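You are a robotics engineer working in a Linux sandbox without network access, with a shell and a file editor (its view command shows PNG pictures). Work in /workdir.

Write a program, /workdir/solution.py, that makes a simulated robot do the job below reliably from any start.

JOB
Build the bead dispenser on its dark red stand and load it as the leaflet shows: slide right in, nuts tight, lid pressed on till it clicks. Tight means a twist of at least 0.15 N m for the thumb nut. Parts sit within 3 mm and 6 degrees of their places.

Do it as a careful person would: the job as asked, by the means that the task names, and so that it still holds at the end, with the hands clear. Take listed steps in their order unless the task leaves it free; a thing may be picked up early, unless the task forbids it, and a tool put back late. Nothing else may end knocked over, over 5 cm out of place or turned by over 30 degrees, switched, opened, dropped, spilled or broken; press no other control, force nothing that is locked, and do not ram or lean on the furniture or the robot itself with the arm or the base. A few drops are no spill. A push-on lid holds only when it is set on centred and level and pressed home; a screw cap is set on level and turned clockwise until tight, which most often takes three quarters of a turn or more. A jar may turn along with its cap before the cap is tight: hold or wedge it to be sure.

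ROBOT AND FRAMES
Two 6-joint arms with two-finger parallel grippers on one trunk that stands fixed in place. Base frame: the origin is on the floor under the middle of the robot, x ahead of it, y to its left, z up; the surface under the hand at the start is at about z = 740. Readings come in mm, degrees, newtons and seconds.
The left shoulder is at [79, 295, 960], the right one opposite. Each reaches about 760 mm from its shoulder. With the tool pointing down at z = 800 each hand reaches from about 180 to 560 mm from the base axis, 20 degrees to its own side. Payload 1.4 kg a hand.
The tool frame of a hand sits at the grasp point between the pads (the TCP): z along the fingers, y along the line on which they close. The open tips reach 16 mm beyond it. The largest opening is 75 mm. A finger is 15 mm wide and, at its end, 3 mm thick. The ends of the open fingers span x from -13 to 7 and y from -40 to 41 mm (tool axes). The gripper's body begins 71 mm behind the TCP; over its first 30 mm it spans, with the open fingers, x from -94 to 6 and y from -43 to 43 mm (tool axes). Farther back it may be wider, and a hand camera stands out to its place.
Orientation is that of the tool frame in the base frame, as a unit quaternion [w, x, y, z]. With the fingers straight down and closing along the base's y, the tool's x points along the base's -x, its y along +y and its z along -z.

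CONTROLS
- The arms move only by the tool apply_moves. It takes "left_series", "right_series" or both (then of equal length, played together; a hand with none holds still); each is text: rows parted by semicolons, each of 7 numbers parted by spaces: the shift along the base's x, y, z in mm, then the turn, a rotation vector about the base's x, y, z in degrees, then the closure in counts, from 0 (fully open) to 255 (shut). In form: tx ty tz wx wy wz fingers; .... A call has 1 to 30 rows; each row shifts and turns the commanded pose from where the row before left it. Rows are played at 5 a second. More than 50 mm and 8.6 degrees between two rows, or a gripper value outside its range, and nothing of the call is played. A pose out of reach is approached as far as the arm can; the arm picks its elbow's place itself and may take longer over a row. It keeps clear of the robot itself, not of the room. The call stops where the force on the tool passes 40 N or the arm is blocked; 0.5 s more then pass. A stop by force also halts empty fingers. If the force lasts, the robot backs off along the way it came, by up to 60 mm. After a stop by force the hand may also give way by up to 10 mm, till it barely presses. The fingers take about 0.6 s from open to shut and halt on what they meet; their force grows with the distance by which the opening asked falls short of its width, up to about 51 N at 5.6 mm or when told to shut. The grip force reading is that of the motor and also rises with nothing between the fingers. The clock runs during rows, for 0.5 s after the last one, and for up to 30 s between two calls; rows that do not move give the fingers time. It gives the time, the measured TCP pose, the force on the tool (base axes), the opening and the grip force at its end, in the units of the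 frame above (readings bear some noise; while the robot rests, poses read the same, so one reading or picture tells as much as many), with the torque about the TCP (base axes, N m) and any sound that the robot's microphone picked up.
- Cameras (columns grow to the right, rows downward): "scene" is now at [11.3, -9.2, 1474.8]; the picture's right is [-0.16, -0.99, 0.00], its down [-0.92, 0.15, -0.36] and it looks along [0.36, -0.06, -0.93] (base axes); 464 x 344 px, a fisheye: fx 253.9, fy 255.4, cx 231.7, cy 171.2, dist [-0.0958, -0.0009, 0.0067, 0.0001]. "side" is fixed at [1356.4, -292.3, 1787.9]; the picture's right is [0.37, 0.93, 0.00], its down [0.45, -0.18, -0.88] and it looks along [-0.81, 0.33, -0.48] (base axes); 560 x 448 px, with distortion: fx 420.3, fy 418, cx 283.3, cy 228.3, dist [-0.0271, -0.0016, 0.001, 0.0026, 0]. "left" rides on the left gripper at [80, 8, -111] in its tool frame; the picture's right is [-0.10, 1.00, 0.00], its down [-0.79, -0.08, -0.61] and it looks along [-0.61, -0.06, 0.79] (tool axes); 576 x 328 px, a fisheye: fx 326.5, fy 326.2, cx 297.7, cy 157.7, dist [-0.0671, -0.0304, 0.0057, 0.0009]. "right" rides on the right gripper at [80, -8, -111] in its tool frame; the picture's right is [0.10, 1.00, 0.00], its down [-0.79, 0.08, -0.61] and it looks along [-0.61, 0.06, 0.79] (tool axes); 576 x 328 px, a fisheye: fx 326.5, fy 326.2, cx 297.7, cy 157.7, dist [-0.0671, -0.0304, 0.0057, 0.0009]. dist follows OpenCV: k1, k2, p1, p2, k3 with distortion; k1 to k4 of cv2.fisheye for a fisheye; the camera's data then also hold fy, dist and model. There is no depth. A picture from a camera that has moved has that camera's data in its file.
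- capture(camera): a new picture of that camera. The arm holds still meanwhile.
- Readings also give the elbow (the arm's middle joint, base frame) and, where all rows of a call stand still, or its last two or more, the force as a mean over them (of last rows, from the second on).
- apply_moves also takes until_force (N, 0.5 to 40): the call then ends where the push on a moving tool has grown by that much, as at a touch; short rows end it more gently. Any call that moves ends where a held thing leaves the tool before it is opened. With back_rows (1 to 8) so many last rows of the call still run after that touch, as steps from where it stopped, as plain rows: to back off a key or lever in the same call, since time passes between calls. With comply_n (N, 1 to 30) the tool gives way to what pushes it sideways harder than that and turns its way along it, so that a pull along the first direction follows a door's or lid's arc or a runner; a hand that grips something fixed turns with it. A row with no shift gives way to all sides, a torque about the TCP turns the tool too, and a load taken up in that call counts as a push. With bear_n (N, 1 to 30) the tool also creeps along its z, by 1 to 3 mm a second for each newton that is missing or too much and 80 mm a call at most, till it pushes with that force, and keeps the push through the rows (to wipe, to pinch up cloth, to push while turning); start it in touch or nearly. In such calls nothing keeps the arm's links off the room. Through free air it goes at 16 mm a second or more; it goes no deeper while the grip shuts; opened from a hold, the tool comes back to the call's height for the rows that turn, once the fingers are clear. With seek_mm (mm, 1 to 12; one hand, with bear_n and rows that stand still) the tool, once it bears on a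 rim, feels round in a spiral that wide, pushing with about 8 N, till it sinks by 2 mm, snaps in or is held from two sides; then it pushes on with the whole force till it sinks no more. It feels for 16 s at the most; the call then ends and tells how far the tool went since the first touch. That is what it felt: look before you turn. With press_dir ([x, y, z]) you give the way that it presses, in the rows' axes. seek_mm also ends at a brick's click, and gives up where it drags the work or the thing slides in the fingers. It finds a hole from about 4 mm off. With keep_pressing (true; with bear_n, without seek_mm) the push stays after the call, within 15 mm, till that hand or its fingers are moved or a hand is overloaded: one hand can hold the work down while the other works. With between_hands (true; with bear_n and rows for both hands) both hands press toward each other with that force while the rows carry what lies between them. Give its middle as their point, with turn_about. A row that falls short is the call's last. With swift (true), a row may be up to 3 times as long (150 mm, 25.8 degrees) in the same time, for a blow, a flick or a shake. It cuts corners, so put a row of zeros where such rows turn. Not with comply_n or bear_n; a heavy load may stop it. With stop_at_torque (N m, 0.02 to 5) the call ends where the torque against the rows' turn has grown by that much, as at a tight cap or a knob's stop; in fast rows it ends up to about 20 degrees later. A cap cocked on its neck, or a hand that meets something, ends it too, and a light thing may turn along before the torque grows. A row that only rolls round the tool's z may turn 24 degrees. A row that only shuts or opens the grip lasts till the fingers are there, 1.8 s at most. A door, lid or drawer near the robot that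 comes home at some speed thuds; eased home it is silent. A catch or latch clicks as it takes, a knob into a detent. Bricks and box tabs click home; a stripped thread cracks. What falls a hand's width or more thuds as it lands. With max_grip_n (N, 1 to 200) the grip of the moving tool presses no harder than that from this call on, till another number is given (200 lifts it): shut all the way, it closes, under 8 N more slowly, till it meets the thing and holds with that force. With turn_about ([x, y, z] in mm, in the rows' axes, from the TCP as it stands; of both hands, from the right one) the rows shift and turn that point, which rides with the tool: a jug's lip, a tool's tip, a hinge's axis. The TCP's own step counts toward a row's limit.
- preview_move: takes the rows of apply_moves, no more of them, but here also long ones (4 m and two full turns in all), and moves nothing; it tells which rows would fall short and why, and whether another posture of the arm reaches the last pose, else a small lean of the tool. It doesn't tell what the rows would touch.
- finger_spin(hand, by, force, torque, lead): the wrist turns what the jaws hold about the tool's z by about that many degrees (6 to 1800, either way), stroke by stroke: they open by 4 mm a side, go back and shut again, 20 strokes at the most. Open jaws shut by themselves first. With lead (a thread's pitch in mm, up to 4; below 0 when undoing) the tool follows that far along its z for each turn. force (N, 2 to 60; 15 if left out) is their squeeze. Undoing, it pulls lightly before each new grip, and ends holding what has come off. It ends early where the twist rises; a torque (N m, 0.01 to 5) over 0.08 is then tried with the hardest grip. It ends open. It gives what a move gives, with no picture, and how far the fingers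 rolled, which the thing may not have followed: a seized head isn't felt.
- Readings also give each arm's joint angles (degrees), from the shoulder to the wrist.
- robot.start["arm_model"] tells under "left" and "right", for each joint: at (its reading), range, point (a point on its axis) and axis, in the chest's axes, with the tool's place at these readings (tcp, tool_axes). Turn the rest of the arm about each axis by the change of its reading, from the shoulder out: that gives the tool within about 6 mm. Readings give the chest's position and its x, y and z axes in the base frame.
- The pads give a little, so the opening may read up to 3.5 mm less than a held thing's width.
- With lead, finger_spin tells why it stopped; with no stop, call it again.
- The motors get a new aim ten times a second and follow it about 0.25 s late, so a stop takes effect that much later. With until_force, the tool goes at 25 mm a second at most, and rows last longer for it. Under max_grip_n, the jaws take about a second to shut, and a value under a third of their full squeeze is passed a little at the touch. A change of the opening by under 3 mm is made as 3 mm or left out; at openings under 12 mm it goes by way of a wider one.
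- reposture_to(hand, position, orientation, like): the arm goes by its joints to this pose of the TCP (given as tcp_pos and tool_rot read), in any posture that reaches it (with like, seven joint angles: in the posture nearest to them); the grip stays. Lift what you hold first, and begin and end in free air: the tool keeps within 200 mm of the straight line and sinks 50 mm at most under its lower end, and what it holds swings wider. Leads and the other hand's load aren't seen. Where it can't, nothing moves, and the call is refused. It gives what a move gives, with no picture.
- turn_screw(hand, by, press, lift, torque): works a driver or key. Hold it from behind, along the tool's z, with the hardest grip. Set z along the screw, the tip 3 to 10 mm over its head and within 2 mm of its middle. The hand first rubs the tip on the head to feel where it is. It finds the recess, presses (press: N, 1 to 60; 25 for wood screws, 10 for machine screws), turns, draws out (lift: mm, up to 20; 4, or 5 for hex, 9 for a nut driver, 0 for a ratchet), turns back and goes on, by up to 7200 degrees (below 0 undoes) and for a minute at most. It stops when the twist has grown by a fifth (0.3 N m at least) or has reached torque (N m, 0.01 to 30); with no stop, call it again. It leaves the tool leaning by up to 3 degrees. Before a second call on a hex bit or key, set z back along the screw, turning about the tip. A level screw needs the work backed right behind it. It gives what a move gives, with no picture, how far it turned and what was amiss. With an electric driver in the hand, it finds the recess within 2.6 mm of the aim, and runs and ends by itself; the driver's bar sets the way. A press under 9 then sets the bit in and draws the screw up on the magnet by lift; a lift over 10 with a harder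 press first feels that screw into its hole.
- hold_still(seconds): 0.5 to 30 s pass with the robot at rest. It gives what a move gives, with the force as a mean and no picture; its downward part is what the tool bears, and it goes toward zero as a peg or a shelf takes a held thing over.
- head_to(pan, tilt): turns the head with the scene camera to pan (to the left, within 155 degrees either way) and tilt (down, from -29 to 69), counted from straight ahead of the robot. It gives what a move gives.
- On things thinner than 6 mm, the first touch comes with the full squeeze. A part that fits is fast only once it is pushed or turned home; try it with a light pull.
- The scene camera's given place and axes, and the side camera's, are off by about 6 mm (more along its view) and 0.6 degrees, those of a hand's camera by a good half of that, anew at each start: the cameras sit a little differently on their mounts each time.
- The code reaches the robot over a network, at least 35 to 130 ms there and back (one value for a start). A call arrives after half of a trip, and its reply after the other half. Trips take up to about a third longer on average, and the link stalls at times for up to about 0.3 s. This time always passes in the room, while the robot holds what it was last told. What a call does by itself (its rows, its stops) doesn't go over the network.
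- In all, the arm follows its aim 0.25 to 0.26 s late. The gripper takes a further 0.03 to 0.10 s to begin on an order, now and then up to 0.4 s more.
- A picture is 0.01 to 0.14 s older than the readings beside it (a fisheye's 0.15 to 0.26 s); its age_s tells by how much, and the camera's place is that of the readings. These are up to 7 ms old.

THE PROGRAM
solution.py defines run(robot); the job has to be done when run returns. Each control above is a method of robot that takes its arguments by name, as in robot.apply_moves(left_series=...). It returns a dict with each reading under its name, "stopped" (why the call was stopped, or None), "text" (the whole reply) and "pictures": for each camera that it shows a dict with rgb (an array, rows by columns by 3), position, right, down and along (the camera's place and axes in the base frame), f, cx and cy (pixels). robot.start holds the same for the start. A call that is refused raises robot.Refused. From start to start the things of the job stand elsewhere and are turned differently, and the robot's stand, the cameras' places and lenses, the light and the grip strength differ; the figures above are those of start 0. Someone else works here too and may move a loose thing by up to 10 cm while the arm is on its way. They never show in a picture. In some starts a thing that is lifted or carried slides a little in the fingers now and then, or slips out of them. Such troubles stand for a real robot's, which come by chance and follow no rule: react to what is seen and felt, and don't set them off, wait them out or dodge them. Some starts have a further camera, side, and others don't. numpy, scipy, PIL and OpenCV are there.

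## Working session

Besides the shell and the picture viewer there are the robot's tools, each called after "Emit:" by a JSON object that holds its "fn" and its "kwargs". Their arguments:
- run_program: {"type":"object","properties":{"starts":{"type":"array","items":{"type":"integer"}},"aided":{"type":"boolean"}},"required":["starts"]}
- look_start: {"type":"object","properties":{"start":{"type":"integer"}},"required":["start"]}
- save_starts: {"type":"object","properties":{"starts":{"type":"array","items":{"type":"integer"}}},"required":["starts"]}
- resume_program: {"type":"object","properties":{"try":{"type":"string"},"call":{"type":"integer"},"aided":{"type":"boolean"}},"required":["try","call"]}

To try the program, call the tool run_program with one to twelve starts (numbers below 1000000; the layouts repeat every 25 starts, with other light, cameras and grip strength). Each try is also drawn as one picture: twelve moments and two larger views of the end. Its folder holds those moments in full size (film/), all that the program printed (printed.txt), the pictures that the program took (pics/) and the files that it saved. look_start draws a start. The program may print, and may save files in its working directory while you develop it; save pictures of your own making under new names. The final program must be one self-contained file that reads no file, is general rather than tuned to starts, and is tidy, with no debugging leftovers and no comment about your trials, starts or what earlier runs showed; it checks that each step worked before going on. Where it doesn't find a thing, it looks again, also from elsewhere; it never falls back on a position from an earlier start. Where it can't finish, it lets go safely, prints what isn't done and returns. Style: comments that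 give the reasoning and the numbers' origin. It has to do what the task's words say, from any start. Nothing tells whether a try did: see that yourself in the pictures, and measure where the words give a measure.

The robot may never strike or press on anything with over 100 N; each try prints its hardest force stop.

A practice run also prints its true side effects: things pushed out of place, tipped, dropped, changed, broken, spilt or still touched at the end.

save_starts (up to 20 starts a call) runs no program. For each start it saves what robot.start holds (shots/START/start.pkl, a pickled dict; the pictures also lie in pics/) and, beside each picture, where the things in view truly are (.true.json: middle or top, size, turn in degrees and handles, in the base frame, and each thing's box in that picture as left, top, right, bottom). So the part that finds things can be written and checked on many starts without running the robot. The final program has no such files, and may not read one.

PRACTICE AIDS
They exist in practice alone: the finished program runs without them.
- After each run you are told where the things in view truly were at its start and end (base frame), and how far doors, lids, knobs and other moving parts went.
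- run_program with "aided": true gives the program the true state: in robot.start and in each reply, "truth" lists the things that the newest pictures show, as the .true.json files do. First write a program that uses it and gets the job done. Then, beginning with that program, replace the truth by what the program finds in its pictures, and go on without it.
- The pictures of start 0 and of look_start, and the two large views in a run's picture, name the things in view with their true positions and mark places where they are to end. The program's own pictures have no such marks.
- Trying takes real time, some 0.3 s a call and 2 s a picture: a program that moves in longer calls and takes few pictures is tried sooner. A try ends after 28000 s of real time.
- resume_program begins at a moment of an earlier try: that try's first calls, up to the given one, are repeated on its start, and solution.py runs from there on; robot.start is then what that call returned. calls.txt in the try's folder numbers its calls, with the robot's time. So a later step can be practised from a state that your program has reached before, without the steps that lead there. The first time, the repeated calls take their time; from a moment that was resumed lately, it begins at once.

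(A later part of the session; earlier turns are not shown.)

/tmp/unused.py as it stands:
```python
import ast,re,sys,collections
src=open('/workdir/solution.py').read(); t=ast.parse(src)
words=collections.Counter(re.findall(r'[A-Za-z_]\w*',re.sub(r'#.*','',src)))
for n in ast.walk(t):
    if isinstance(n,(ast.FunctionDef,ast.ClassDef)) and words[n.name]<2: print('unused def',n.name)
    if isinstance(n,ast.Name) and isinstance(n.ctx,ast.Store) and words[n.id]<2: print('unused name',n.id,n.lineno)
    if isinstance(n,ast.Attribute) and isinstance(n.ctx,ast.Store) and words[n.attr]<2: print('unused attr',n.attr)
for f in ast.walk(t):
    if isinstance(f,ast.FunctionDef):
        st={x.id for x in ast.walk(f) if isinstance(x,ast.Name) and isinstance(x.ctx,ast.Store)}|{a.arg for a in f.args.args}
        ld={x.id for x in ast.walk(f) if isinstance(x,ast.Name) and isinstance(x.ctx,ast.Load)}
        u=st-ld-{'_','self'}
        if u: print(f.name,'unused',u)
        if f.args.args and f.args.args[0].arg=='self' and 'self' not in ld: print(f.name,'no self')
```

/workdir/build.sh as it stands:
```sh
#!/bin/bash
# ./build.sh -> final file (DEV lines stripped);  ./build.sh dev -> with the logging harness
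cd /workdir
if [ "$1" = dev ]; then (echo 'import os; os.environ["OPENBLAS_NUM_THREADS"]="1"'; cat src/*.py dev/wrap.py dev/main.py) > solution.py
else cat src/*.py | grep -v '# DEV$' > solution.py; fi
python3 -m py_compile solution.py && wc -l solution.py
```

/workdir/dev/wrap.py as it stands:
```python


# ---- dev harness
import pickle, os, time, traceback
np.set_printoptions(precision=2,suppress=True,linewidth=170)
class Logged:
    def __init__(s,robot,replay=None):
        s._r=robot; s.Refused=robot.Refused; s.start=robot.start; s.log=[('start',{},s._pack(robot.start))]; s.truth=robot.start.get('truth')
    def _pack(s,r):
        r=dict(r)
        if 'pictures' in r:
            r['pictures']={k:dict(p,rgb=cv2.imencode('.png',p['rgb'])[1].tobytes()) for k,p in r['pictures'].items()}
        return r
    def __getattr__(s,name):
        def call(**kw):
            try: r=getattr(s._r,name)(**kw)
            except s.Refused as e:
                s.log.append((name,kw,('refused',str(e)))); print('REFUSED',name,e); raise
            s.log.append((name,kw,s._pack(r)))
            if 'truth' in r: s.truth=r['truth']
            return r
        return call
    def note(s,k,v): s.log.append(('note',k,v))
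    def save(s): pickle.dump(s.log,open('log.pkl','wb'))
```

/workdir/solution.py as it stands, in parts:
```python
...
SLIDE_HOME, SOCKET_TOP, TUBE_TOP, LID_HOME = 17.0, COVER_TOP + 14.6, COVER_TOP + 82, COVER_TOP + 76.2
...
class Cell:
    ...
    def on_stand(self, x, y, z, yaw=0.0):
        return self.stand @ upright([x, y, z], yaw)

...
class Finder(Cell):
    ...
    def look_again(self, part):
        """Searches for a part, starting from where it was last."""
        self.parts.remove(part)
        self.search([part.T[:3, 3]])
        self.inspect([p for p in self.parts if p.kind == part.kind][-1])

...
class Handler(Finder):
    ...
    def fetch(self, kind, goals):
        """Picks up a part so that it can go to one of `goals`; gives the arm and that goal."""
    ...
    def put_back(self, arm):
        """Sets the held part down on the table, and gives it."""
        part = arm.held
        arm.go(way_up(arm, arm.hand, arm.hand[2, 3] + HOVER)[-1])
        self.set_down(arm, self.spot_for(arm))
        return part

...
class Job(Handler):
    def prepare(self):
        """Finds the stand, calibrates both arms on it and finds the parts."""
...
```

```bash
cd /workdir; sed -n 60,170p src/a_geom.py; cat src/c_vision.py
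```

```text
def shifted(T, by):
    return pose(by) @ T


def twist(x, centre):
    """A turn by x[3:] about `centre`, then a shift by x[:3]."""
    R = rot(x[3:])
    return pose(x[:3] + centre - R @ centre, R)


def difference(A, B):
    """The shift and the turn that take pose B to pose A."""
    return np.r_[A[:3, 3] - B[:3, 3], rotvec(A[:3, :3] @ B[:3, :3].T)]


def nudged(T, x):
    return twist(np.asarray(x, float), T[:3, 3]) @ T


def yaw_of(T):
    return np.degrees(np.arctan2(T[1, 0], T[0, 0]))


def tilt_of(T):
    return np.degrees(np.arccos(np.clip(T[..., 2, 2], -1, 1)))


def wrap(angle, period=360.0):
    return (angle + period / 2) % period - period / 2


def norm(v):
    v = np.asarray(v)
    return np.sqrt(np.einsum("...i,...i", v, v))


def ramp(x, zero, one):
    return np.clip((x - zero) / (one - zero), 0, 1)


# ---------------------------------------------------------------- kinematics
# Link sizes and joint ranges are those of robot.start["arm_model"], turned to
# all-zero readings. The "hand frame" has the tool's axes, but its origin is
# the pinch point, 8 mm beyond the TCP: the parts are only 13 to 20 mm high,
# and so they are held half way between the TCP and the fingertips.

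SIDE = {"left": 1, "right": -1}
PINCH = pose([0, 0, 8.0])
JOINT_LOW = np.array([-148.0, -88, 2, -88, 2, -118])
JOINT_HIGH = np.array([173.0, 118, 175, 88, 178, 118])
UPPER_ARM, FOREARM, WRIST_LINK = 264.0, np.hypot(60, 245), 74.0
WRIST_IN_HAND = np.array([-44.0, 0, -174.3])


def shoulder(side):
    return np.array([60.0, 300.0 * SIDE[side], 960.0])


def forward(side, q):
    """The hand frame at joint angles q."""
    s = SIDE[side]
    points = shoulder(side) + [[0, 0, 0], [20, 0, 0], [20, 0, 264], [-40, 0, 509],
                               [-40, 0, 583], [-40, 0, 583]]
    axes = np.array([[0, 0, -s], [0, 1, 0], [0, 1, 0], [0, 1, 0], [-s, 0, 0], [0, 1, 0]])
    T = np.eye(4)
    for point, R in zip(points, rot(axes * np.asarray(q)[:, None])):
        T = T @ pose(point - R @ point, R)
    R = np.array([[1.0, 0, 0], [0, 0, -s], [0, s, 0]])
    return T @ pose(points[5] - R @ WRIST_IN_HAND, R)


def joints(side, T):
    """Joint angles for one or many hand poses; out of reach the elbow is straight."""
    x, z = T[..., :3, 0], T[..., :3, 2]
    wrist = T[..., :3, 3] + T[..., :3, :3] @ WRIST_IN_HAND - shoulder(side)
    azimuth = np.arctan2(wrist[..., 1], wrist[..., 0])
    out = np.stack([np.cos(azimuth), np.sin(azimuth), 0 * azimuth], -1)
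    pitch = np.arctan2((z * out).sum(-1), z[..., 2]) % (2 * np.pi)
    sideways = np.arcsin(np.clip((z * np.cross(UP, out)).sum(-1), -1, 1))
    r = norm(wrist[..., :2]) - 20 - WRIST_LINK * np.sin(pitch)
    h = wrist[..., 2] - WRIST_LINK * np.cos(pitch)
    c = (r * r + h * h - UPPER_ARM ** 2 - FOREARM ** 2) / (2 * UPPER_ARM * FOREARM)
    bend = np.arccos(np.clip(c, -1, 1))
    q2 = np.arctan2(r, h) - np.arctan2(FOREARM * np.sin(bend), UPPER_ARM + FOREARM * np.cos(bend))
    q3 = bend + np.arctan2(60, 245)
    x0 = out * np.cos(pitch)[..., None] - UP * np.sin(pitch)[..., None]
    roll = np.arctan2((x * np.cross(z, x0)).sum(-1), (x * x0).sum(-1))
    s = SIDE[side]
    return np.degrees(np.stack([-s * azimuth, q2, q3, pitch - q2 - q3,
                                np.pi / 2 + s * sideways, -s * roll], -1))


def hand_at(point, yaw, lean):
    """Hand pose with level jaws, fingers leaning from straight down toward `yaw`."""
    yaw, lean = np.broadcast_arrays(np.asarray(yaw, float), np.asarray(lean, float))
    turn = rot(np.multiply.outer(yaw, UP)) @ rot(np.multiply.outer(lean, [0, -1.0, 0]))
    return pose(point, turn @ np.diag([-1.0, 1, -1]))


def bearing(side, point):
    d = np.asarray(point)[:2] - shoulder(side)[:2]
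    return np.degrees(np.arctan2(d[1], d[0]))


def radius(side, point):
    return norm(np.asarray(point)[..., :2] - shoulder(side)[:2])


# -------------------------------------------------------------------- vision

def first_hits(rays, solids):
    """Which solid each unit ray from the origin meets first (-1: none), and how far off."""
    planes = np.float32(solids.swapaxes(0, 1))
    slope = (planes[..., :3].reshape(-1, 3) @ np.float32(rays.T)).reshape(*planes.shape[:2], -1)
    t = -planes[..., 3:] / (slope + 1e-12)
    enter = (t * (slope < 0)).max(0)
    distance = np.where(enter < np.where(slope < 0, np.inf, t).min(0), enter, np.inf)
    nearest = distance.min(0)
    return np.where(np.isfinite(nearest), distance.argmin(0), -1), nearest


def sample(image, uv, how=cv2.INTER_LINEAR):
    uv = uv.astype(np.float32)
    return cv2.remap(image, uv[..., 0], uv[..., 1], how, borderMode=cv2.BORDER_REPLICATE)


class Lens:
    """The fisheye model of the head and hand cameras, in camera axes."""

    def __init__(self, picture):
        self.f = np.array([picture["f"], picture.get("fy", picture["f"])])
        self.centre = np.array([picture["cx"], picture["cy"]])
        self.k = np.r_[np.asarray(picture.get("dist", [0] * 4), float)[3::-1], 1.0]
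        self.size = np.array(picture["rgb"].shape[1::-1])

    def project(self, points):
        r = np.maximum(norm(points[..., :2]), 1e-9)
        angle = np.minimum(np.arctan2(r, points[..., 2]), 1.25)
        scale = angle * np.polyval(self.k, angle ** 2) / r
        return self.centre + self.f * points[..., :2] * scale[..., None]

    def rays(self, uv):
        xy = (uv - self.centre) / self.f
        angle = d = np.maximum(norm(xy), 1e-9)
        for _ in range(10):
            angle = np.minimum(d / np.polyval(self.k, angle ** 2), 1.3)
        return np.concatenate([xy * (np.sin(angle) / d)[..., None], np.cos(angle)[..., None]], -1)

    def coarse_rays(self):
        return self.rays(np.stack(np.meshgrid(*[np.arange(0.0, n, 4) for n in self.size]), -1))

    def shows(self, points, border=4):
        # Beyond 58 degrees off the axis the lens is dark and smeared.
        uv = self.project(points)
        return (((uv > border) & (uv < self.size - 1 - border)).all(-1)
                & (points[..., 2] > np.cos(np.radians(58)) * norm(points)))


def camera_pose(picture):
    u, _, v = np.linalg.svd(np.array([picture["right"], picture["down"], picture["along"]]).T)
    return pose(picture["position"], u @ v)


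class Fit:
    """A fitted pose, the share of the outline that was found, and its covariance."""

    def __init__(self, T, score=0.0, count=0, cov=None):
        self.T, self.score, self.count, self.cov = T, score, count, cov


class View:
    """One picture, with its camera's pose and the solids that block its sight."""

    # Brightness, red against green and blue against yellow. Colour counts for
    # more than brightness, so that shadows make weaker edges than things do.
    MIX = np.array([[0.33, 0.33, 0.33], [0.9, -0.9, 0], [-0.45, -0.45, 0.9]], np.float32)

    def __init__(self, picture, T, hand=None, opening=0.0):
        self.lens, self.T, self.hand, self.opening = Lens(picture), T, hand, opening
        rgb = cv2.GaussianBlur(picture["rgb"].astype(np.float32) / 255, (0, 0), 0.6)
        self.mixed = rgb @ self.MIX.T
        hue, saturation, value = cv2.split(cv2.cvtColor(rgb, cv2.COLOR_RGB2HSV))
        self.vivid = saturation * value / (value + 0.04)

        def tint(middle, half, pale, full):
            return ramp(np.abs(wrap(hue - middle)), half + 10, half) * ramp(self.vivid, pale, full)

        # How much each pixel looks like each colour. Hues hold under any light;
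        # glare only makes things paler. White and clear things have no map.
        self.looks = np.zeros((HAND + 1,) + hue.shape, np.float32)
        self.looks[RED] = tint(351, 13, 0.2, 0.42)
        self.looks[WOOD] = tint(38, 16, 0.12, 0.32)
        self.looks[BRASS] = tint(42, 12, 0.3, 0.5)
        self.looks[PURPLE] = tint(278, 24, 0.08, 0.26)
        # The catch cup's green has a hue near 150, that of the capsule cups near 130.
        self.looks[GREEN] = tint(150, 30, 0.2, 0.42) * ramp(hue, 122, 146)
        self.looks[DARK] = -np.log(self.mixed[..., 0] + 0.05) / 0.8

    def move_to(self, T):
        """Takes T as the camera's pose; the hand goes along."""
        if self.hand is not None:
            self.hand = T @ inv(self.T) @ self.hand
        self.T = T

    def surroundings(self, others=()):
        """Solids in camera axes, and colours, of the hand and of (shape, pose) pairs."""
        solids, colours = [np.zeros((0, FACETS + 2, 4))], []
        if self.hand is not None:
            solids.append(hand_solids(self.opening) @ inv(self.hand) @ self.T)
            colours += [HAND] * len(solids[-1])
        for shape, T in others:
            local = inv(T) @ self.T
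            _, own, own_colours = shape.seen_from(local[:3, 3])
            solids.append(own @ local)
            colours += own_colours
        return np.concatenate(solids), colours

    def scene(self, shape, T, around):
        """A shape's edges (own frame); all solids (camera axes), its own first;
        their colours, with that of the void at the end; and which are its own."""
        local = inv(T) @ self.T
        edges, solids, colours = shape.seen_from(local[:3, 3])
        own = np.arange(len(colours) + len(around[1]) + 1) < len(colours)
        colours = np.array(colours + around[1] + [NOTHING])
        return edges, np.concatenate([solids @ local, around[0]]), colours, own

    def in_picture(self, edges, T):
        """Pixels and pixel normals of edge samples."""
        local = inv(self.T) @ T
        uv = self.lens.project(apply(local, edges[:, :3]))
        along = self.lens.project(apply(local, edges[:, :3] + 0.5 * edges[:, 3:6])) - uv
        return uv, along[:, ::-1] * [1, -1] / (norm(along)[:, None] + 1e-9)

    def visible_edges(self, shape, T, around):
        """The edge samples in sight, and the colours due on their two sides."""
        edges, solids, colours, own = self.scene(shape, T, around)
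        points = apply(inv(self.T) @ T, edges[:, :3])
        keep = self.lens.shows(points)
        edges, points = edges[keep], points[keep]
        uv, normal = self.in_picture(edges, T)
        rays = self.lens.rays(np.concatenate([uv - 0.6 * normal, uv + 0.6 * normal]))
        hit, distance = (a.reshape(2, -1) for a in first_hits(rays, solids))
        sides, covered = colours[hit], distance < norm(points) - 2.5
        # In sight: one side at least lies open, and nothing else is in front on either.
        keep = ~covered.all(0) & ~(covered & ~own[hit]).any(0) & (sides != HAND).all(0)
        keep &= (sides[0] != sides[1]) | (edges[:, 6] > 0)
        return edges[keep], sides[:, keep]

    def hidden(self, shape, T, others):
        """Whether loose parts hide much of a shape's outline; `others` starts with the stand."""
        seen, whole = (len(self.visible_edges(shape, T, self.surroundings(some))[0])
                       for some in (others, others[:1]))
        return seen < 0.65 * whole

    def find_edges(self, uv, normal, sides, spread):
        """Offset along its normal, in pixels, of the likeliest edge; and its weight."""
        reach = np.ceil(2.5 * spread + 3)
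        steps = np.arange(-reach, reach + 0.1, 0.5)
        grid = uv[:, None] + steps[:, None] * normal[:, None]
        along = 1.2 * (normal[:, ::-1] * [1, -1])[:, None]
        profile = sum(sample(self.mixed, grid + k * along, cv2.INTER_CUBIC) for k in (-1, 0, 1)) / 3
        strength = norm(profile[:, 6:-2] - profile[:, 2:-6])
        strength /= 0.7 * profile[..., 0].mean(1, keepdims=True) + 0.15
        # An edge is likelier where the expected colours lie on the expected sides.
        agree = np.zeros_like(strength)
        for colour in set(sides.ravel()) - {NOTHING, WHITE, CLEAR, BRASS}:
            look = sample(self.looks[colour], grid)
            sign = (sides[1] == colour).astype(float) - (sides[0] == colour)
            agree += sign[:, None] * (look[:, 8:] - look[:, :-8])
        plain = (sides[0] == sides[1]) | np.isin(sides, (WHITE, CLEAR, BRASS)).any(0)
        agree = np.clip(2 * agree + np.where(plain, 0.7, 0.25)[:, None], 0, 1)
        steps, inner = steps[5:-5], strength[:, 1:-1]
        peak = (inner >= strength[:, :-2]) & (inner > strength[:, 2:])
        merit = peak * ramp(inner, 0.02, 0.4) ** 0.5 * agree[:, 1:-1] * np.exp(-0.5 * (steps / spread) ** 2)
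        i, j = np.arange(len(uv)), merit.argmax(1)
        a, b, c = strength[i, j], strength[i, j + 1], strength[i, j + 2]
        weight = ramp(b, 0.03, 0.12) * agree[i, j + 1] * (merit[i, j] > 0)
        offset = steps[j] + 0.25 * (a - c) / np.minimum(a - 2 * b + c, -1e-6)
        return np.where(weight > 0, offset, 0), weight

    def fit(self, shape, T0, doubt, others=(), spread=4.0, centre=None):
        """Fits a shape's outline, starting at the pose T0.

        `doubt` gives the standard deviations of T0 along and about the base
        axes (turning about `centre`), or its covariance; `spread` is the likely
        error in pixels.
        """
        centre = T0[:3, 3] if centre is None else centre
        prior = np.linalg.inv(doubt if np.ndim(doubt) > 1 else np.diag(np.square(doubt)))
        around, x, T = self.surroundings(others), np.zeros(6), T0
        spreads = [s for s in (16, 11, 8, 5.5, 4, 3, 2) if s <= spread] + [1.5, 1.2, 1.0]
        for k, s in enumerate(spreads):
            if k % 3 == 0 or k == len(spreads) - 1:
                edges, sides = self.visible_edges(shape, T, around)
            if len(edges) < 8:
                return Fit(T0)
            uv, normal = self.in_picture(edges, T)
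            offset, weight = self.find_edges(uv, normal, sides, s)
            points, to_camera = apply(T, edges[:, :3]), inv(self.T)
            moves = [np.broadcast_to(a, points.shape) for a in np.eye(3)]
            moves += [np.cross(np.radians(a), points - centre - x[:3]) for a in np.eye(3)]
            J = np.stack([((self.lens.project(apply(to_camera, points + 0.01 * m)) - uv) * normal).sum(1)
                          for m in moves], 1) / 0.01
            step = np.zeros(6)
            for width in (2, 0.5, 0.5, 0.5, 0.5):
                # Cauchy weights let stray edges fade; a sample is good to about s pixels.
                w = weight / (1 + ((offset - J @ step) / (width * s)) ** 2) / s ** 2
                H = J.T @ (J * w[:, None]) + prior
                step = np.linalg.solve(H, J.T @ (w * offset) - prior @ x)
            x = x + step
            T = twist(x, centre) @ T0
        score = (weight * (np.abs(offset - J @ step) < 0.9)).mean()
        return Fit(T, score, len(edges), np.linalg.inv(H))

    def fit_around(self, shape, T0, doubt, shifts, others=(), spread=4.0, centre=None):
        """The best of the fits that start `shifts` mm to either side across the line of sight."""
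        best = Fit(T0)
        for a, b in sorted(itertools.product(shifts, shifts), key=norm):
            start = shifted(T0, self.T[:3, :2] @ [a, b])
            found = self.fit(shape, start, doubt, others, spread, centre)
            if found.score * found.count ** 0.5 > 1.03 * best.score * best.count ** 0.5:
                best = found
            if best.score > 0.8:
                break
        return best

    def colour_match(self, shape, T, colour, others=()):
        """How much the shape's visible area looks like `colour`, how much the band
        around it does, and which share of the area is in sight."""
        edges, solids, colours, own = self.scene(shape, T, self.surroundings(others))
        uv = self.lens.project(apply(inv(self.T) @ T, edges[:, :3]))
        low, high = uv.min(0), uv.max(0)
        pad = 0.12 * (high - low).max() + 2
        grid = np.stack(np.meshgrid(*np.linspace(low - pad, high + pad, 26).T), -1)
        rays = self.lens.rays(grid.reshape(-1, 2))
        alone = first_hits(rays, solids[own[:-1]])[0]
        hit, shown = first_hits(rays, solids)[0], self.lens.shows(rays, 1)
        look = sample(self.looks[colour], grid).ravel()
        inside = shown & own[hit] & (colours[hit] == colour)
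        outside = shown & (alone < 0) & ~np.isin(colours[hit], (colour, HAND))
        return (look[inside].sum() / max(inside.sum(), 1), look[outside].sum() / max(outside.sum(), 1),
                inside.sum() / max((colours[alone] == colour).sum(), 1))

    def expected(self, others):
        """The colour that known things give every fourth pixel; HAND also beyond the lens's rim."""
        solids, colours = self.surroundings(others)
        rays = self.lens.coarse_rays()
        hit = np.array([first_hits(row, solids)[0] for row in rays])
        return np.where(self.lens.shows(rays, 1), np.array(colours + [NOTHING])[hit], HAND)

    def at(self, image, points, shrunk=1):
        """One of the view's images, read where the points show."""
        return sample(image, self.lens.project(apply(inv(self.T), points))[None] / shrunk)[0]

    def on_level(self, uv, z):
        """Where the pixels' rays meet the level z."""
        rays = self.lens.rays(np.asarray(uv, float)) @ self.T[:3, :3].T
        return self.T[:3, 3] + rays * ((z - self.T[2, 3]) / np.minimum(rays[..., 2:], -1e-3))
```

```bash
cd /workdir; ./build.sh; awk 'length>110' solution.py; python3 /tmp/unused.py; grep -n -E "DEV|truth|open\(|pickle|print\(" solution.py; python3 -m pyflakes solution.py 2>&1 | head; cp solution.py tmp/solution_038.py; md5sum solution.py
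```

```text
2253 solution.py
unused def run
balls no self
measure_mount no self
carry no self
let_go no self
feel_around no self
2171:            print("The top bead doesn't show in the tube, but none lies about either.")
2224:                print("Looking again for the", trouble)
2235:                print(f"Trouble while withdrawing ({trouble}).")
2250:        print("Done: the dispenser is built and loaded.")
2252:        print(f"Stopped ({trouble}). Not done:", ", ".join(name for name, _ in steps))
python3.13: No module named pyflakes
b8cd594c73fb8705a045dc977742f0c6  solution.py
```

Emit:
{"fn": "run_program", "kwargs": {"starts": [20,21,22,23,24], "aided": false}}

```text
start 20: the program ran to its end; ended at 1077 s after 743 calls; force stops 0; side effects: none; picture: runs/038_start20/film.png
truly, at the start (base frame, mm): dispenser slide middle [326.0, -120.0, 759.0], turned 93.0 degrees; dispenser cover middle [620.0, -185.0, 750.0], turned -177.0 degrees; dispenser tube middle [168.0, -479.0, 781.0], turned 146.0 degrees; catch cup middle [534.0, -374.0, 749.0], turned -106.0 degrees; gumball bead middle [310.0, -304.0, 750.0], turned -143.0 degrees; gumball bead middle [204.0, -371.0, 750.0], turned -69.0 degrees; gumball bead middle [254.0, -486.0, 750.0], turned 141.0 degrees; thumb nut middle [489.0, -222.0, 747.0], turned -120.0 degrees; thumb nut middle [560.0, -293.0, 747.0], turned 122.0 degrees; dispenser lid middle [347.0, -545.0, 746.0], turned 129.0 degrees; bead rest middle [262.0, -410.0, 747.0], turned -135.0 degrees; dispenser leaflet middle [503.0, -623.0, 873.0], turned -133.0 degrees; capsule cup middle [180.0, -640.0, 754.0], turned -135.0 degrees; capsule cup middle [97.0, -660.0, 754.0], turned -135.0 degrees
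truly, at the end (base frame, mm): dispenser slide middle [437.0, -348.0, 819.0], turned -135.0 degrees; dispenser cover middle [450.0, -336.0, 832.0], turned -135.0 degrees; dispenser tube middle [450.0, -336.0, 868.0], turned 31.0 degrees; catch cup middle [372.0, -306.0, 753.0], turned 125.0 degrees; gumball bead middle [451.0, -335.0, 829.0], turned 81.0 degrees; gumball bead middle [449.0, -336.0, 849.0], turned -9.0 degrees; gumball bead middle [448.0, -337.0, 810.0], turned 64.0 degrees; thumb nut middle [437.0, -387.0, 834.0], turned -143.0 degrees; thumb nut middle [461.0, -284.0, 834.0], turned -117.0 degrees; dispenser lid middle [450.0, -336.0, 910.0], turned 131.0 degrees; capsule cup middle [180.0, -640.0, 754.0], turned -135.0 degrees; bead rest middle [262.0, -410.0, 747.0], turned -135.0 degrees; capsule cup middle [97.0, -660.0, 754.0], turned -135.0 degrees; capsule cup middle [152.0, -718.0, 754.0], turned -135.0 degrees; puffy flower charm middle [78.0, -763.0, 746.0], turned -105.0 degrees; dispenser leaflet middle [504.0, -624.0, 873.0], turned -133.0 degrees
Done: the dispenser is built and loaded.

start 21: the program ran to its end; ended at 1127 s after 678 calls; force stops 0; side effects: none; picture: runs/038_start21/film.png
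truly, at the start (base frame, mm): dispenser slide middle [397.0, 239.0, 759.0], turned -21.0 degrees; dispenser cover middle [572.0, 236.0, 750.0], turned 86.0 degrees; dispenser tube middle [571.0, -157.0, 781.0], turned -174.0 degrees; catch cup middle [343.0, -326.0, 749.0], turned -39.0 degrees; gumball bead middle [338.0, -47.0, 750.0], turned 20.0 degrees; gumball bead middle [490.0, -145.0, 750.0], turned -69.0 degrees; gumball bead middle [355.0, -209.0, 750.0], turned 18.0 degrees; thumb nut middle [349.0, 113.0, 747.0], turned -76.0 degrees; thumb nut middle [432.0, 155.0, 747.0], turned -149.0 degrees; dispenser lid middle [513.0, -124.0, 746.0], turned -104.0 degrees; capsule cup middle [485.0, -448.0, 754.0], turned -90.0 degrees; capsule cup middle [530.0, -375.0, 754.0], turned -90.0 degrees; puffy flower charm middle [544.0, -535.0, 746.0], turned -60.0 degrees; capsule cup middle [565.0, -450.0, 754.0], turned -90.0 degrees; bead rest middle [420.0, -186.0, 747.0], turned -86.0 degrees; puffy heart charm middle [555.0, -600.0, 746.0], turned -85.0 degrees
truly, at the end (base frame, mm): dispenser slide middle [505.0, 13.0, 819.0], turned -90.0 degrees; dispenser cover middle [505.0, 31.0, 832.0], turned -90.0 degrees; dispenser tube middle [506.0, 31.0, 868.0], turned -174.0 degrees; catch cup middle [430.0, -6.0, 753.0], turned 1.0 degrees; gumball bead middle [505.0, 30.0, 849.0], turned 19.0 degrees; thumb nut middle [533.0, -15.0, 834.0], turned -110.0 degrees; thumb nut middle [477.0, 75.0, 834.0], turned -178.0 degrees; dispenser lid middle [506.0, 31.0, 910.0], turned -102.0 degrees; capsule cup middle [485.0, -448.0, 754.0], turned -90.0 degrees; puffy flower charm middle [544.0, -535.0, 746.0], turned -60.0 degrees; capsule cup middle [530.0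, -375.0, 754.0], turned -90.0 degrees; puffy heart charm middle [555.0, -600.0, 746.0], turned -85.0 degrees
Done: the dispenser is built and loaded.

start 22: the program ran to its end; ended at 1106 s after 698 calls; force stops 0; side effects: none; picture: runs/038_start22/film.png
truly, at the start (base frame, mm): dispenser slide middle [340.0, 229.0, 759.0], turned -106.0 degrees; dispenser cover middle [499.0, 239.0, 750.0], turned 99.0 degrees; dispenser tube middle [577.0, -145.0, 781.0], turned -38.0 degrees; catch cup middle [332.0, 3.0, 749.0], turned 62.0 degrees; gumball bead middle [411.0, -36.0, 754.0], turned -88.0 degrees; gumball bead middle [448.0, -142.0, 762.0], turned 46.0 degrees; gumball bead middle [366.0, -239.0, 750.0], turned 138.0 degrees; thumb nut middle [341.0, 105.0, 747.0], turned 50.0 degrees; thumb nut middle [513.0, 134.0, 747.0], turned 84.0 degrees; dispenser lid middle [537.0, -228.0, 746.0], turned -159.0 degrees; capsule cup middle [485.0, -448.0, 754.0], turned -90.0 degrees; capsule cup middle [530.0, -375.0, 754.0], turned -90.0 degrees; bead rest middle [425.0, -155.0, 747.0], turned -90.0 degrees; puffy flower charm middle [544.0, -535.0, 746.0], turned -60.0 degrees; capsule cup middle [565.0, -450.0, 754.0], turned -90.0 degrees; puffy heart charm middle [555.0, -600.0, 746.0], turned -85.0 degrees
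truly, at the end (base frame, mm): dispenser slide middle [505.0, 12.0, 819.0], turned -90.0 degrees; dispenser cover middle [504.0, 30.0, 832.0], turned 90.0 degrees; dispenser tube middle [504.0, 30.0, 868.0], turned -38.0 degrees; catch cup middle [429.0, -4.0, 753.0], turned -135.0 degrees; gumball bead middle [504.0, 31.0, 850.0], turned -174.0 degrees; thumb nut middle [533.0, -15.0, 834.0], turned 12.0 degrees; thumb nut middle [477.0, 75.0, 834.0], turned 91.0 degrees; dispenser lid middle [504.0, 30.0, 910.0], turned -159.0 degrees; capsule cup middle [485.0, -448.0, 754.0], turned -90.0 degrees; puffy flower charm middle [544.0, -535.0, 746.0], turned -60.0 degrees; capsule cup middle [530.0, -375.0, 754.0], turned -90.0 degrees
Done: the dispenser is built and loaded.

start 23: the program ran to its end; ended at 1035 s after 683 calls; force stops 0; side effects: none; picture: runs/038_start23/film.png
truly, at the start (base frame, mm): dispenser slide middle [322.0, 257.0, 759.0], turned -11.0 degrees; dispenser cover middle [531.0, 348.0, 750.0], turned -171.0 degrees; dispenser tube middle [522.0, -47.0, 781.0], turned 180.0 degrees; catch cup middle [522.0, -231.0, 749.0], turned 0.0 degrees; gumball bead middle [358.0, 17.0, 750.0], turned 127.0 degrees; gumball bead middle [343.0, -99.0, 750.0], turned 121.0 degrees; gumball bead middle [467.0, -144.0, 750.0], turned -89.0 degrees; thumb nut middle [336.0, 100.0, 747.0], turned -65.0 degrees; thumb nut middle [430.0, 208.0, 747.0], turned -95.0 degrees; dispenser lid middle [548.0, -141.0, 746.0], turned -73.0 degrees; capsule cup middle [485.0, -398.0, 754.0], turned -90.0 degrees; capsule cup middle [530.0, -325.0, 754.0], turned -90.0 degrees; puffy flower charm middle [545.0, -484.0, 746.0],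 turned -60.0 degrees; capsule cup middle [565.0, -400.0, 754.0], turned -90.0 degrees; puffy heart charm middle [555.0, -550.0, 746.0], turned -85.0 degrees; bead rest middle [425.0, -105.0, 747.0], turned -90.0 degrees
truly, at the end (base frame, mm): dispenser slide middle [505.0, 63.0, 819.0], turned -90.0 degrees; dispenser cover middle [505.0, 79.0, 832.0], turned 90.0 degrees; dispenser tube middle [506.0, 79.0, 868.0], turned -180.0 degrees; catch cup middle [430.0, 47.0, 753.0], turned 85.0 degrees; gumball bead middle [507.0, 80.0, 849.0], turned -63.0 degrees; thumb nut middle [533.0, 35.0, 834.0], turned -47.0 degrees; thumb nut middle [477.0, 125.0, 834.0], turned -125.0 degrees; dispenser lid middle [506.0, 79.0, 910.0], turned -66.0 degrees; capsule cup middle [485.0, -398.0, 754.0], turned -90.0 degrees
Done: the dispenser is built and loaded.

start 24: the program ran to its end; ended at 1172 s after 744 calls; force stops 0; side effects: none; picture: runs/038_start24/film.png
truly, at the start (base frame, mm): dispenser slide middle [286.0, 190.0, 759.0], turned 77.0 degrees; dispenser cover middle [360.0, 413.0, 750.0], turned 151.0 degrees; dispenser tube middle [466.0, -64.0, 781.0], turned 10.0 degrees; catch cup middle [650.0, 232.0, 749.0], turned 76.0 degrees; gumball bead middle [590.0, 42.0, 762.0], turned 134.0 degrees; gumball bead middle [569.0, -29.0, 750.0], turned 56.0 degrees; gumball bead middle [704.0, -53.0, 750.0], turned -42.0 degrees; thumb nut middle [409.0, 296.0, 747.0], turned -132.0 degrees; thumb nut middle [550.0, 291.0, 747.0], turned -171.0 degrees; dispenser lid middle [735.0, -90.0, 746.0], turned 53.0 degrees; finished sample tray middle [540.0, 526.0, 782.0], turned 135.0 degrees; bead rest middle [606.0, 23.0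, 747.0], turned -46.0 degrees
truly, at the end (base frame, mm): dispenser slide middle [526.0, 189.0, 819.0], turned -45.0 degrees; dispenser cover middle [513.0, 200.0, 832.0], turned 135.0 degrees; dispenser tube middle [512.0, 201.0, 868.0], turned 11.0 degrees; catch cup middle [484.0, 124.0, 753.0], turned 150.0 degrees; gumball bead middle [511.0, 200.0, 830.0], turned 44.0 degrees; gumball bead middle [515.0, 201.0, 810.0], turned -76.0 degrees; gumball bead middle [513.0, 201.0, 849.0], turned -55.0 degrees; thumb nut middle [564.0, 190.0, 834.0], turned -51.0 degrees; thumb nut middle [461.0, 214.0, 834.0], turned 32.0 degrees; dispenser lid middle [735.0, -90.0, 746.0], turned 53.0 degrees; finished sample tray middle [540.0, 526.0, 782.0], turned 135.0 degrees
Looking again for the nut: it isn't where it was
Looking again for the lid: the hand can't get down to it
Looking again for the lid: the hand can't get down to it
Looking again for the lid: the hand can't get down to it
Looking again for the lid: the hand can't get down to it
Looking again for the lid: the hand can't get down to it
Looking again for the lid: the hand can't get down to it
Stopped (it went wrong six times). Not done: lid
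```

```bash
cd /workdir; for r in runs/038_*; do echo == $r; cat $r/printed.txt; done
```

```text
== runs/038_start20
Done: the dispenser is built and loaded.
== runs/038_start21
Done: the dispenser is built and loaded.
== runs/038_start22
Done: the dispenser is built and loaded.
== runs/038_start23
Done: the dispenser is built and loaded.
== runs/038_start24
Looking again for the nut: it isn't where it was
Looking again for the lid: the hand can't get down to it
Looking again for the lid: the hand can't get down to it
Looking again for the lid: the hand can't get down to it
Looking again for the lid: the hand can't get down to it
Looking again for the lid: the hand can't get down to it
Looking again for the lid: the hand can't get down to it
Stopped (it went wrong six times). Not done: lid
```

View /workdir/runs/038_start24/film.png

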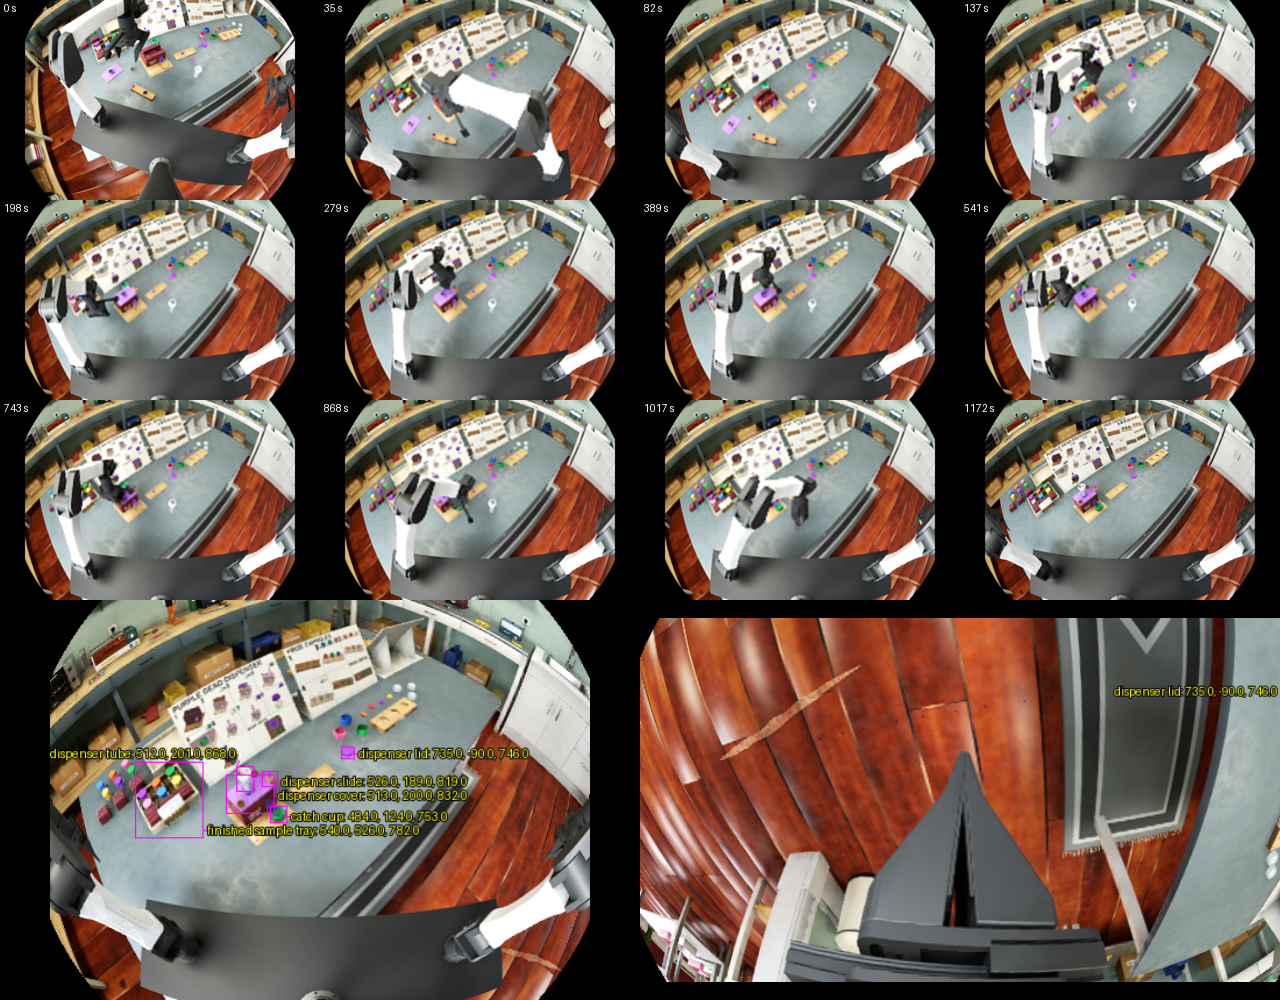

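```bash
cd /workdir; wc -l runs/038_start24/calls.txt; ls runs/038_start24 runs/038_start24/pics | tail -30; sed -n '670,700p' runs/038_start24/calls.txt | cut -c1-220
```

```text
744 runs/038_start24/calls.txt
755_right.json
755_right.png
760_right.json
760_right.png
762_right.json
762_right.png
764_right.json
764_right.png
766_right.json
766_right.png
773_right.json
773_right.png
776_right.json
776_right.png
778_right.json
778_right.png
780_right.json
780_right.png
785_right.json
785_right.png
787_right.json
787_right.png
789_right.json
789_right.png
791_right.json
791_right.png
796_right.json
796_right.png
798_right.json
798_right.png
670 1043.9 s apply_moves
671 1044.2 s capture
672 1048.3 s apply_moves
673 1054.8 s apply_moves
674 1056.4 s apply_moves
675 1056.7 s capture
676 1060.5 s apply_moves
677 1060.8 s capture
678 1061.9 s apply_moves
679 1062.2 s capture
680 1063.5 s apply_moves
681 1064.5 s apply_moves
682 1065.6 s apply_moves
683 1069.3 s apply_moves
684 1069.6 s capture
685 1073.8 s apply_moves
686 1074.0 s capture
687 1078.1 s apply_moves
688 1078.4 s capture
689 1079.4 s apply_moves
690 1079.7 s capture
691 1080.9 s apply_moves
692 1081.8 s apply_moves
693 1083.0 s apply_moves
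694 1086.6 s apply_moves
695 1086.9 s capture
696 1091.1 s apply_moves
697 1091.4 s capture
698 1095.5 s apply_moves
699 1095.8 s capture
700 1096.8 s apply_moves
```

```bash
cd /workdir; cat > dev/farlid.py <<'EOF'

def _farlid(robot):
    job=Job(robot); job.prepare()
    goal=job.on_stand(0,0,LID_HOME)
    for n in range(2):
        try:
            arm,g=job.fetch('lid',[goal]); print('GOT',arm.side); job.put_back(arm); break
        except Lost as e:
            a=job.arms['right']; print('Lost',e); job.look_again(e.part)
        except Stuck as e:
            print('Stuck',e); break
_run=_farlid
EOF
./build.sh dev; cat dev/farlid.py >> solution.py; cat dev/stops.py
```

```text
2341 solution.py
import sys,pickle,re
L=[e for e in pickle.load(open(sys.argv[1]+'/log.pkl','rb')) if e[0]!='note']
lo,hi=(int(sys.argv[2]),int(sys.argv[3])) if len(sys.argv)>2 else (0,len(L))
for i,e in enumerate(L):
    if not lo<=i<=hi or i==0: continue
    if isinstance(e[2],tuple): print(i,e[2]); continue
    r=e[2]; x=[l for l in r['text'].split('\n') if not l.startswith(('left','right','chest','head','clock','stops so far','picture'))]
    if e[0]=='apply_moves' and (x or len(sys.argv)>4):
        s='left' if 'left_series' in e[1] else 'right'
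        print(i,s[0],e[1][s+'_series'].count(';')+1,r[s+'_tcp_pos'],r[s+'_joint angles'],r[s+'_force'],' | '.join(x)[:260])
```

Emit:
{"fn": "run_program", "kwargs": {"starts": [24,49], "aided": true}}

```text
start 24: the program ran to its end; ended at 148 s after 59 calls; force stops 0; side effects: none; picture: runs/039_start24/film.png
truly, at the start (base frame, mm): dispenser slide middle [286.0, 190.0, 759.0], turned 77.0 degrees; dispenser cover middle [360.0, 413.0, 750.0], turned 151.0 degrees; dispenser tube middle [466.0, -64.0, 781.0], turned 10.0 degrees; catch cup middle [650.0, 232.0, 749.0], turned 76.0 degrees; gumball bead middle [590.0, 42.0, 762.0], turned 134.0 degrees; gumball bead middle [569.0, -29.0, 750.0], turned 56.0 degrees; gumball bead middle [704.0, -53.0, 750.0], turned -42.0 degrees; thumb nut middle [409.0, 296.0, 747.0], turned -132.0 degrees; thumb nut middle [550.0, 291.0, 747.0], turned -171.0 degrees; dispenser lid middle [735.0, -90.0, 746.0], turned 53.0 degrees; finished sample tray middle [540.0, 526.0, 782.0], turned 135.0 degrees; bead rest middle [606.0, 23.0, 747.0], turned -46.0 degrees
truly, at the end (base frame, mm): dispenser slide middle [286.0, 190.0, 759.0], turned 77.0 degrees; dispenser cover middle [360.0, 413.0, 750.0], turned 151.0 degrees; dispenser tube middle [466.0, -64.0, 781.0], turned 10.0 degrees; catch cup middle [650.0, 232.0, 749.0], turned 76.0 degrees; gumball bead middle [590.0, 42.0, 762.0], turned 134.0 degrees; gumball bead middle [569.0, -29.0, 750.0], turned 56.0 degrees; gumball bead middle [704.0, -53.0, 750.0], turned -42.0 degrees; thumb nut middle [409.0, 296.0, 747.0], turned -132.0 degrees; thumb nut middle [550.0, 291.0, 747.0], turned -171.0 degrees; dispenser lid middle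 [735.0, -90.0, 746.0], turned 53.0 degrees; bead rest middle [606.0, 23.0, 747.0], turned -46.0 degrees; capsule cup middle [817.0, -67.0, 754.0], turned -45.0 degrees; capsule cup middle [837.0, -151.0, 754.0], turned -45.0 degrees; finished sample tray middle [540.0, 526.0, 782.0], turned 135.0 degrees

start 49: the program ran to its end; ended at 137 s after 61 calls; force stops 1, the hardest at 95 N; side effects: none; picture: runs/039_start49/film.png
truly, at the start (base frame, mm): dispenser slide middle [285.0, 190.0, 759.0], turned 77.0 degrees; dispenser cover middle [360.0, 414.0, 750.0], turned 151.0 degrees; dispenser tube middle [466.0, -64.0, 781.0], turned 10.0 degrees; catch cup middle [650.0, 232.0, 749.0], turned 76.0 degrees; gumball bead middle [590.0, 42.0, 762.0], turned 134.0 degrees; gumball bead middle [569.0, -29.0, 750.0], turned 56.0 degrees; thumb nut middle [409.0, 296.0, 747.0], turned -132.0 degrees; thumb nut middle [550.0, 291.0, 747.0], turned -171.0 degrees; dispenser lid middle [735.0, -90.0, 746.0], turned 53.0 degrees; finished sample tray middle [540.0, 526.0, 782.0], turned 135.0 degrees; bead rest middle [606.0, 23.0, 747.0], turned -46.0 degrees
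truly, at the end (base frame, mm): dispenser slide middle [285.0, 190.0, 759.0], turned 77.0 degrees; dispenser cover middle [360.0, 414.0, 750.0], turned 151.0 degrees; dispenser tube middle [466.0, -64.0, 781.0], turned 10.0 degrees; catch cup middle [650.0, 232.0, 749.0], turned 76.0 degrees; gumball bead middle [590.0, 42.0, 762.0], turned 134.0 degrees; gumball bead middle [569.0, -29.0, 750.0], turned 56.0 degrees; gumball bead middle [704.0, -53.0, 750.0], turned -42.0 degrees; thumb nut middle [409.0, 296.0, 747.0], turned -132.0 degrees; thumb nut middle [550.0, 291.0, 747.0], turned -171.0 degrees; dispenser lid middle [735.0, -90.0, 746.0], turned 53.0 degrees; bead rest middle [606.0, 23.0, 747.0], turned -46.0 degrees; capsule cup middle [817.0, -67.0, 754.0], turned -45.0 degrees; capsule cup middle [837.0, -150.0, 754.0], turned -45.0 degrees; capsule cup middle [895.0, -95.0, 754.0], turned -45.0 degrees; puffy flower charm middle [940.0, -169.0, 746.0], turned -15.0 degrees; puffy heart charm middle [993.0, -208.0, 746.0], turned -40.0 degrees
```

```bash
cd /workdir; for r in runs/039_*; do echo == $r; cut -c1-200 $r/out.txt; done
```

```text
== runs/039_start24
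stand 0.8573463521024678 (array([519.2 , 203.06, 747.22]), np.float64(-44.94228068008569)) #4
left mount [-1.11  1.27 -7.86  0.02 -0.13 -0.08] off [ 0.51  0.12  0.08  1.38  1.28 -1.89 12.23  1.69  0.34] #10
right mount [0.35 3.73 2.53 0.01 0.04 0.08] off [-0.89  0.59  0.35  3.39  1.37 -0.86 14.65  6.42 -0.52] #17
  cand cover [(np.float64(0.74), array([367., 416., 741.]), 0)] #39
  cand slide [(np.float64(0.86), array([289., 194., 743.]), 0), (np.float64(0.71), array([293., 191., 741.]), 0), (np.float64(0.53), array([290., 195., 740.]), 0)] #39
  cand rest [(np.float64(0.69), array([616.,  24., 738.]), 0), (np.float64(0.34), array([580.,  59., 740.]), 0), (np.float64(0.31), array([567.,  73., 740.]), 0)] #39
  cand lid [(np.float64(0.65), array([735., -91., 739.]), 0), (np.float64(0.47), array([734., -91., 740.]), 0), (np.float64(0.09), array([572., -11., 740.]), 0)] #39
  cand cup [(np.float64(0.67), array([658., 234., 740.]), 0), (np.float64(0.25), array([ 843., -150.,  740.]), 0)] #39
  cand bead [(np.float64(0.92), array([572., -31., 740.]), 0), (np.float64(0.91), array([594.,  40., 750.]), 0), (np.float64(0.76), array([704., -55., 740.]), 0)] #39
  cand nut [(np.float64(0.59), array([416., 297., 740.]), 0), (np.float64(0.57), array([557., 294., 739.]), 0), (np.float64(0.0), array([906., -82., 740.]), 0)] #39
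  cand tube [(np.float64(0.57), array([474., -63., 740.]), 0), (np.float64(0.14), array([410., 436., 740.]), 0), (np.float64(0.11), array([451., 140., 743.]), 0)] #39
ASIDE [380.81   2.1  740.  ] #39
TAKE lid right 40.2 50 70 [735.07 -90.82 739.13] #39
  refit 0.14 0.08 71 [  7.23 -11.54   7.69  -0.06  -0.03  -0.  ] #43
Lost lid: it isn't where it was #45
  cand lid [(np.float64(0.71), array([733., -92., 739.]), 0)] #49
ASIDE [380.81   2.1  740.  ] #49
TAKE lid right 29.1 50 70 [732.76 -92.18 739.25] #49
  refit 0.88 0.88 71 [13.61 -0.82  5.46 -0.14 -0.42  0.  ] #51
  refit 0.15 0.12 72 [ 1.33 -1.74 -7.65 -0.01  0.02 -0.  ] #53
Lost lid: it isn't where it was #55
  cand lid [(np.float64(0.72), array([732., -93., 739.]), 0)] #59
cpu 17.976751064 #59
== runs/039_start49
stand 0.8454498434172923 (array([514.51, 192.12, 741.76]), np.float64(-44.91175496248102)) #4
left mount [-2.3   0.35 -0.04  0.06  0.05 -0.23] off [  0.47   0.14   0.1    1.7    1.26  -1.52   8.58 -10.37   0.36] #10
right mount [-1.63  1.69 -3.39  0.04 -0.03 -0.04] off [-1.22  0.56  0.4   3.29  1.45 -1.39  7.45 -2.97 -1.09] #17
  cand cover [(np.float64(0.61), array([357., 403., 742.]), 0)] #38
  cand slide [(np.float64(0.84), array([284., 180., 741.]), 0), (np.float64(0.51), array([276., 145., 741.]), 0), (np.float64(0.39), array([281., 165., 741.]), 0)] #38
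  cand rest [(np.float64(0.74), array([611.,  12., 737.]), 0), (np.float64(0.72), array([610.,  12., 738.]), 0), (np.float64(0.46), array([589.,  35., 738.]), 0)] #38
  cand lid [(np.float64(0.72), array([ 727., -105.,  739.]), 0)] #38
  cand cup [(np.float64(0.62), array([653., 223., 740.]), 0), (np.float64(0.26), array([641., 228., 741.]), 0), (np.float64(0.18), array([ 834., -162.,  740.]), 0)] #38
  cand bead [(np.float64(0.87), array([570., -39., 740.]), 0), (np.float64(0.87), array([595.,  31., 749.]), 0), (np.float64(0.81), array([695., -70., 741.]), 0)] #38
  cand nut [(np.float64(0.65), array([408., 290., 740.]), 0), (np.float64(0.63), array([552., 282., 740.]), 0), (np.float64(0.19), array([ 898., -100.,  737.]), 0)] #38
  cand tube [(np.float64(0.57), array([467., -74., 740.]), 0), (np.float64(0.2), array([429., 154., 743.]), 0), (np.float64(0.19), array([830.,  -4., 740.]), 0)] #38
ASIDE [381.87  -3.25 740.  ] #38
TAKE lid right 42.6 50 75 [ 726.89 -104.94  739.04] #38
  refit 0.07 0.0 72 [-0.94  1.85  9.22  0.01  0.02  0.  ] #40
Lost lid: it isn't where it was #42
  cand lid [(np.float64(0.77), array([ 726., -103.,  739.]), 0)] #46
ASIDE [381.87  -3.25 740.  ] #46
TAKE lid right 45.4 50 75 [ 726.15 -103.29  739.14] #46
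  refit 0.93 0.93 71 [17.39 -4.66  1.94 -0.25 -0.28  0.  ] #48
  refit 0.89 0.89 71 [-1.09 -1.76 -3.52 -0.18 -0.15 -0.  ] #50
Lost lid: the hand can't get down to it #53
LAG [0. 0. 0. 0. 0. 0.] out of reach #54
LAG [0. 0. 0. 0. 0. 0.] out of reach #55
LAG [0. 0. 0. 0. 0. 0.] out of reach #56
LAG [0. 0. 0. 0. 0. 0.] out of reach #58
LAG [0. 0. 0. 0. 0. 0.] out of reach #59
LAG [0. 0. 0. 0. 0. 0.] out of reach #60
  cand lid [(np.float64(0.78), array([741., -97., 740.]), 0), (np.float64(0.48), array([ 736., -100.,  740.]), 0)] #61
cpu 17.318100646 #61
```

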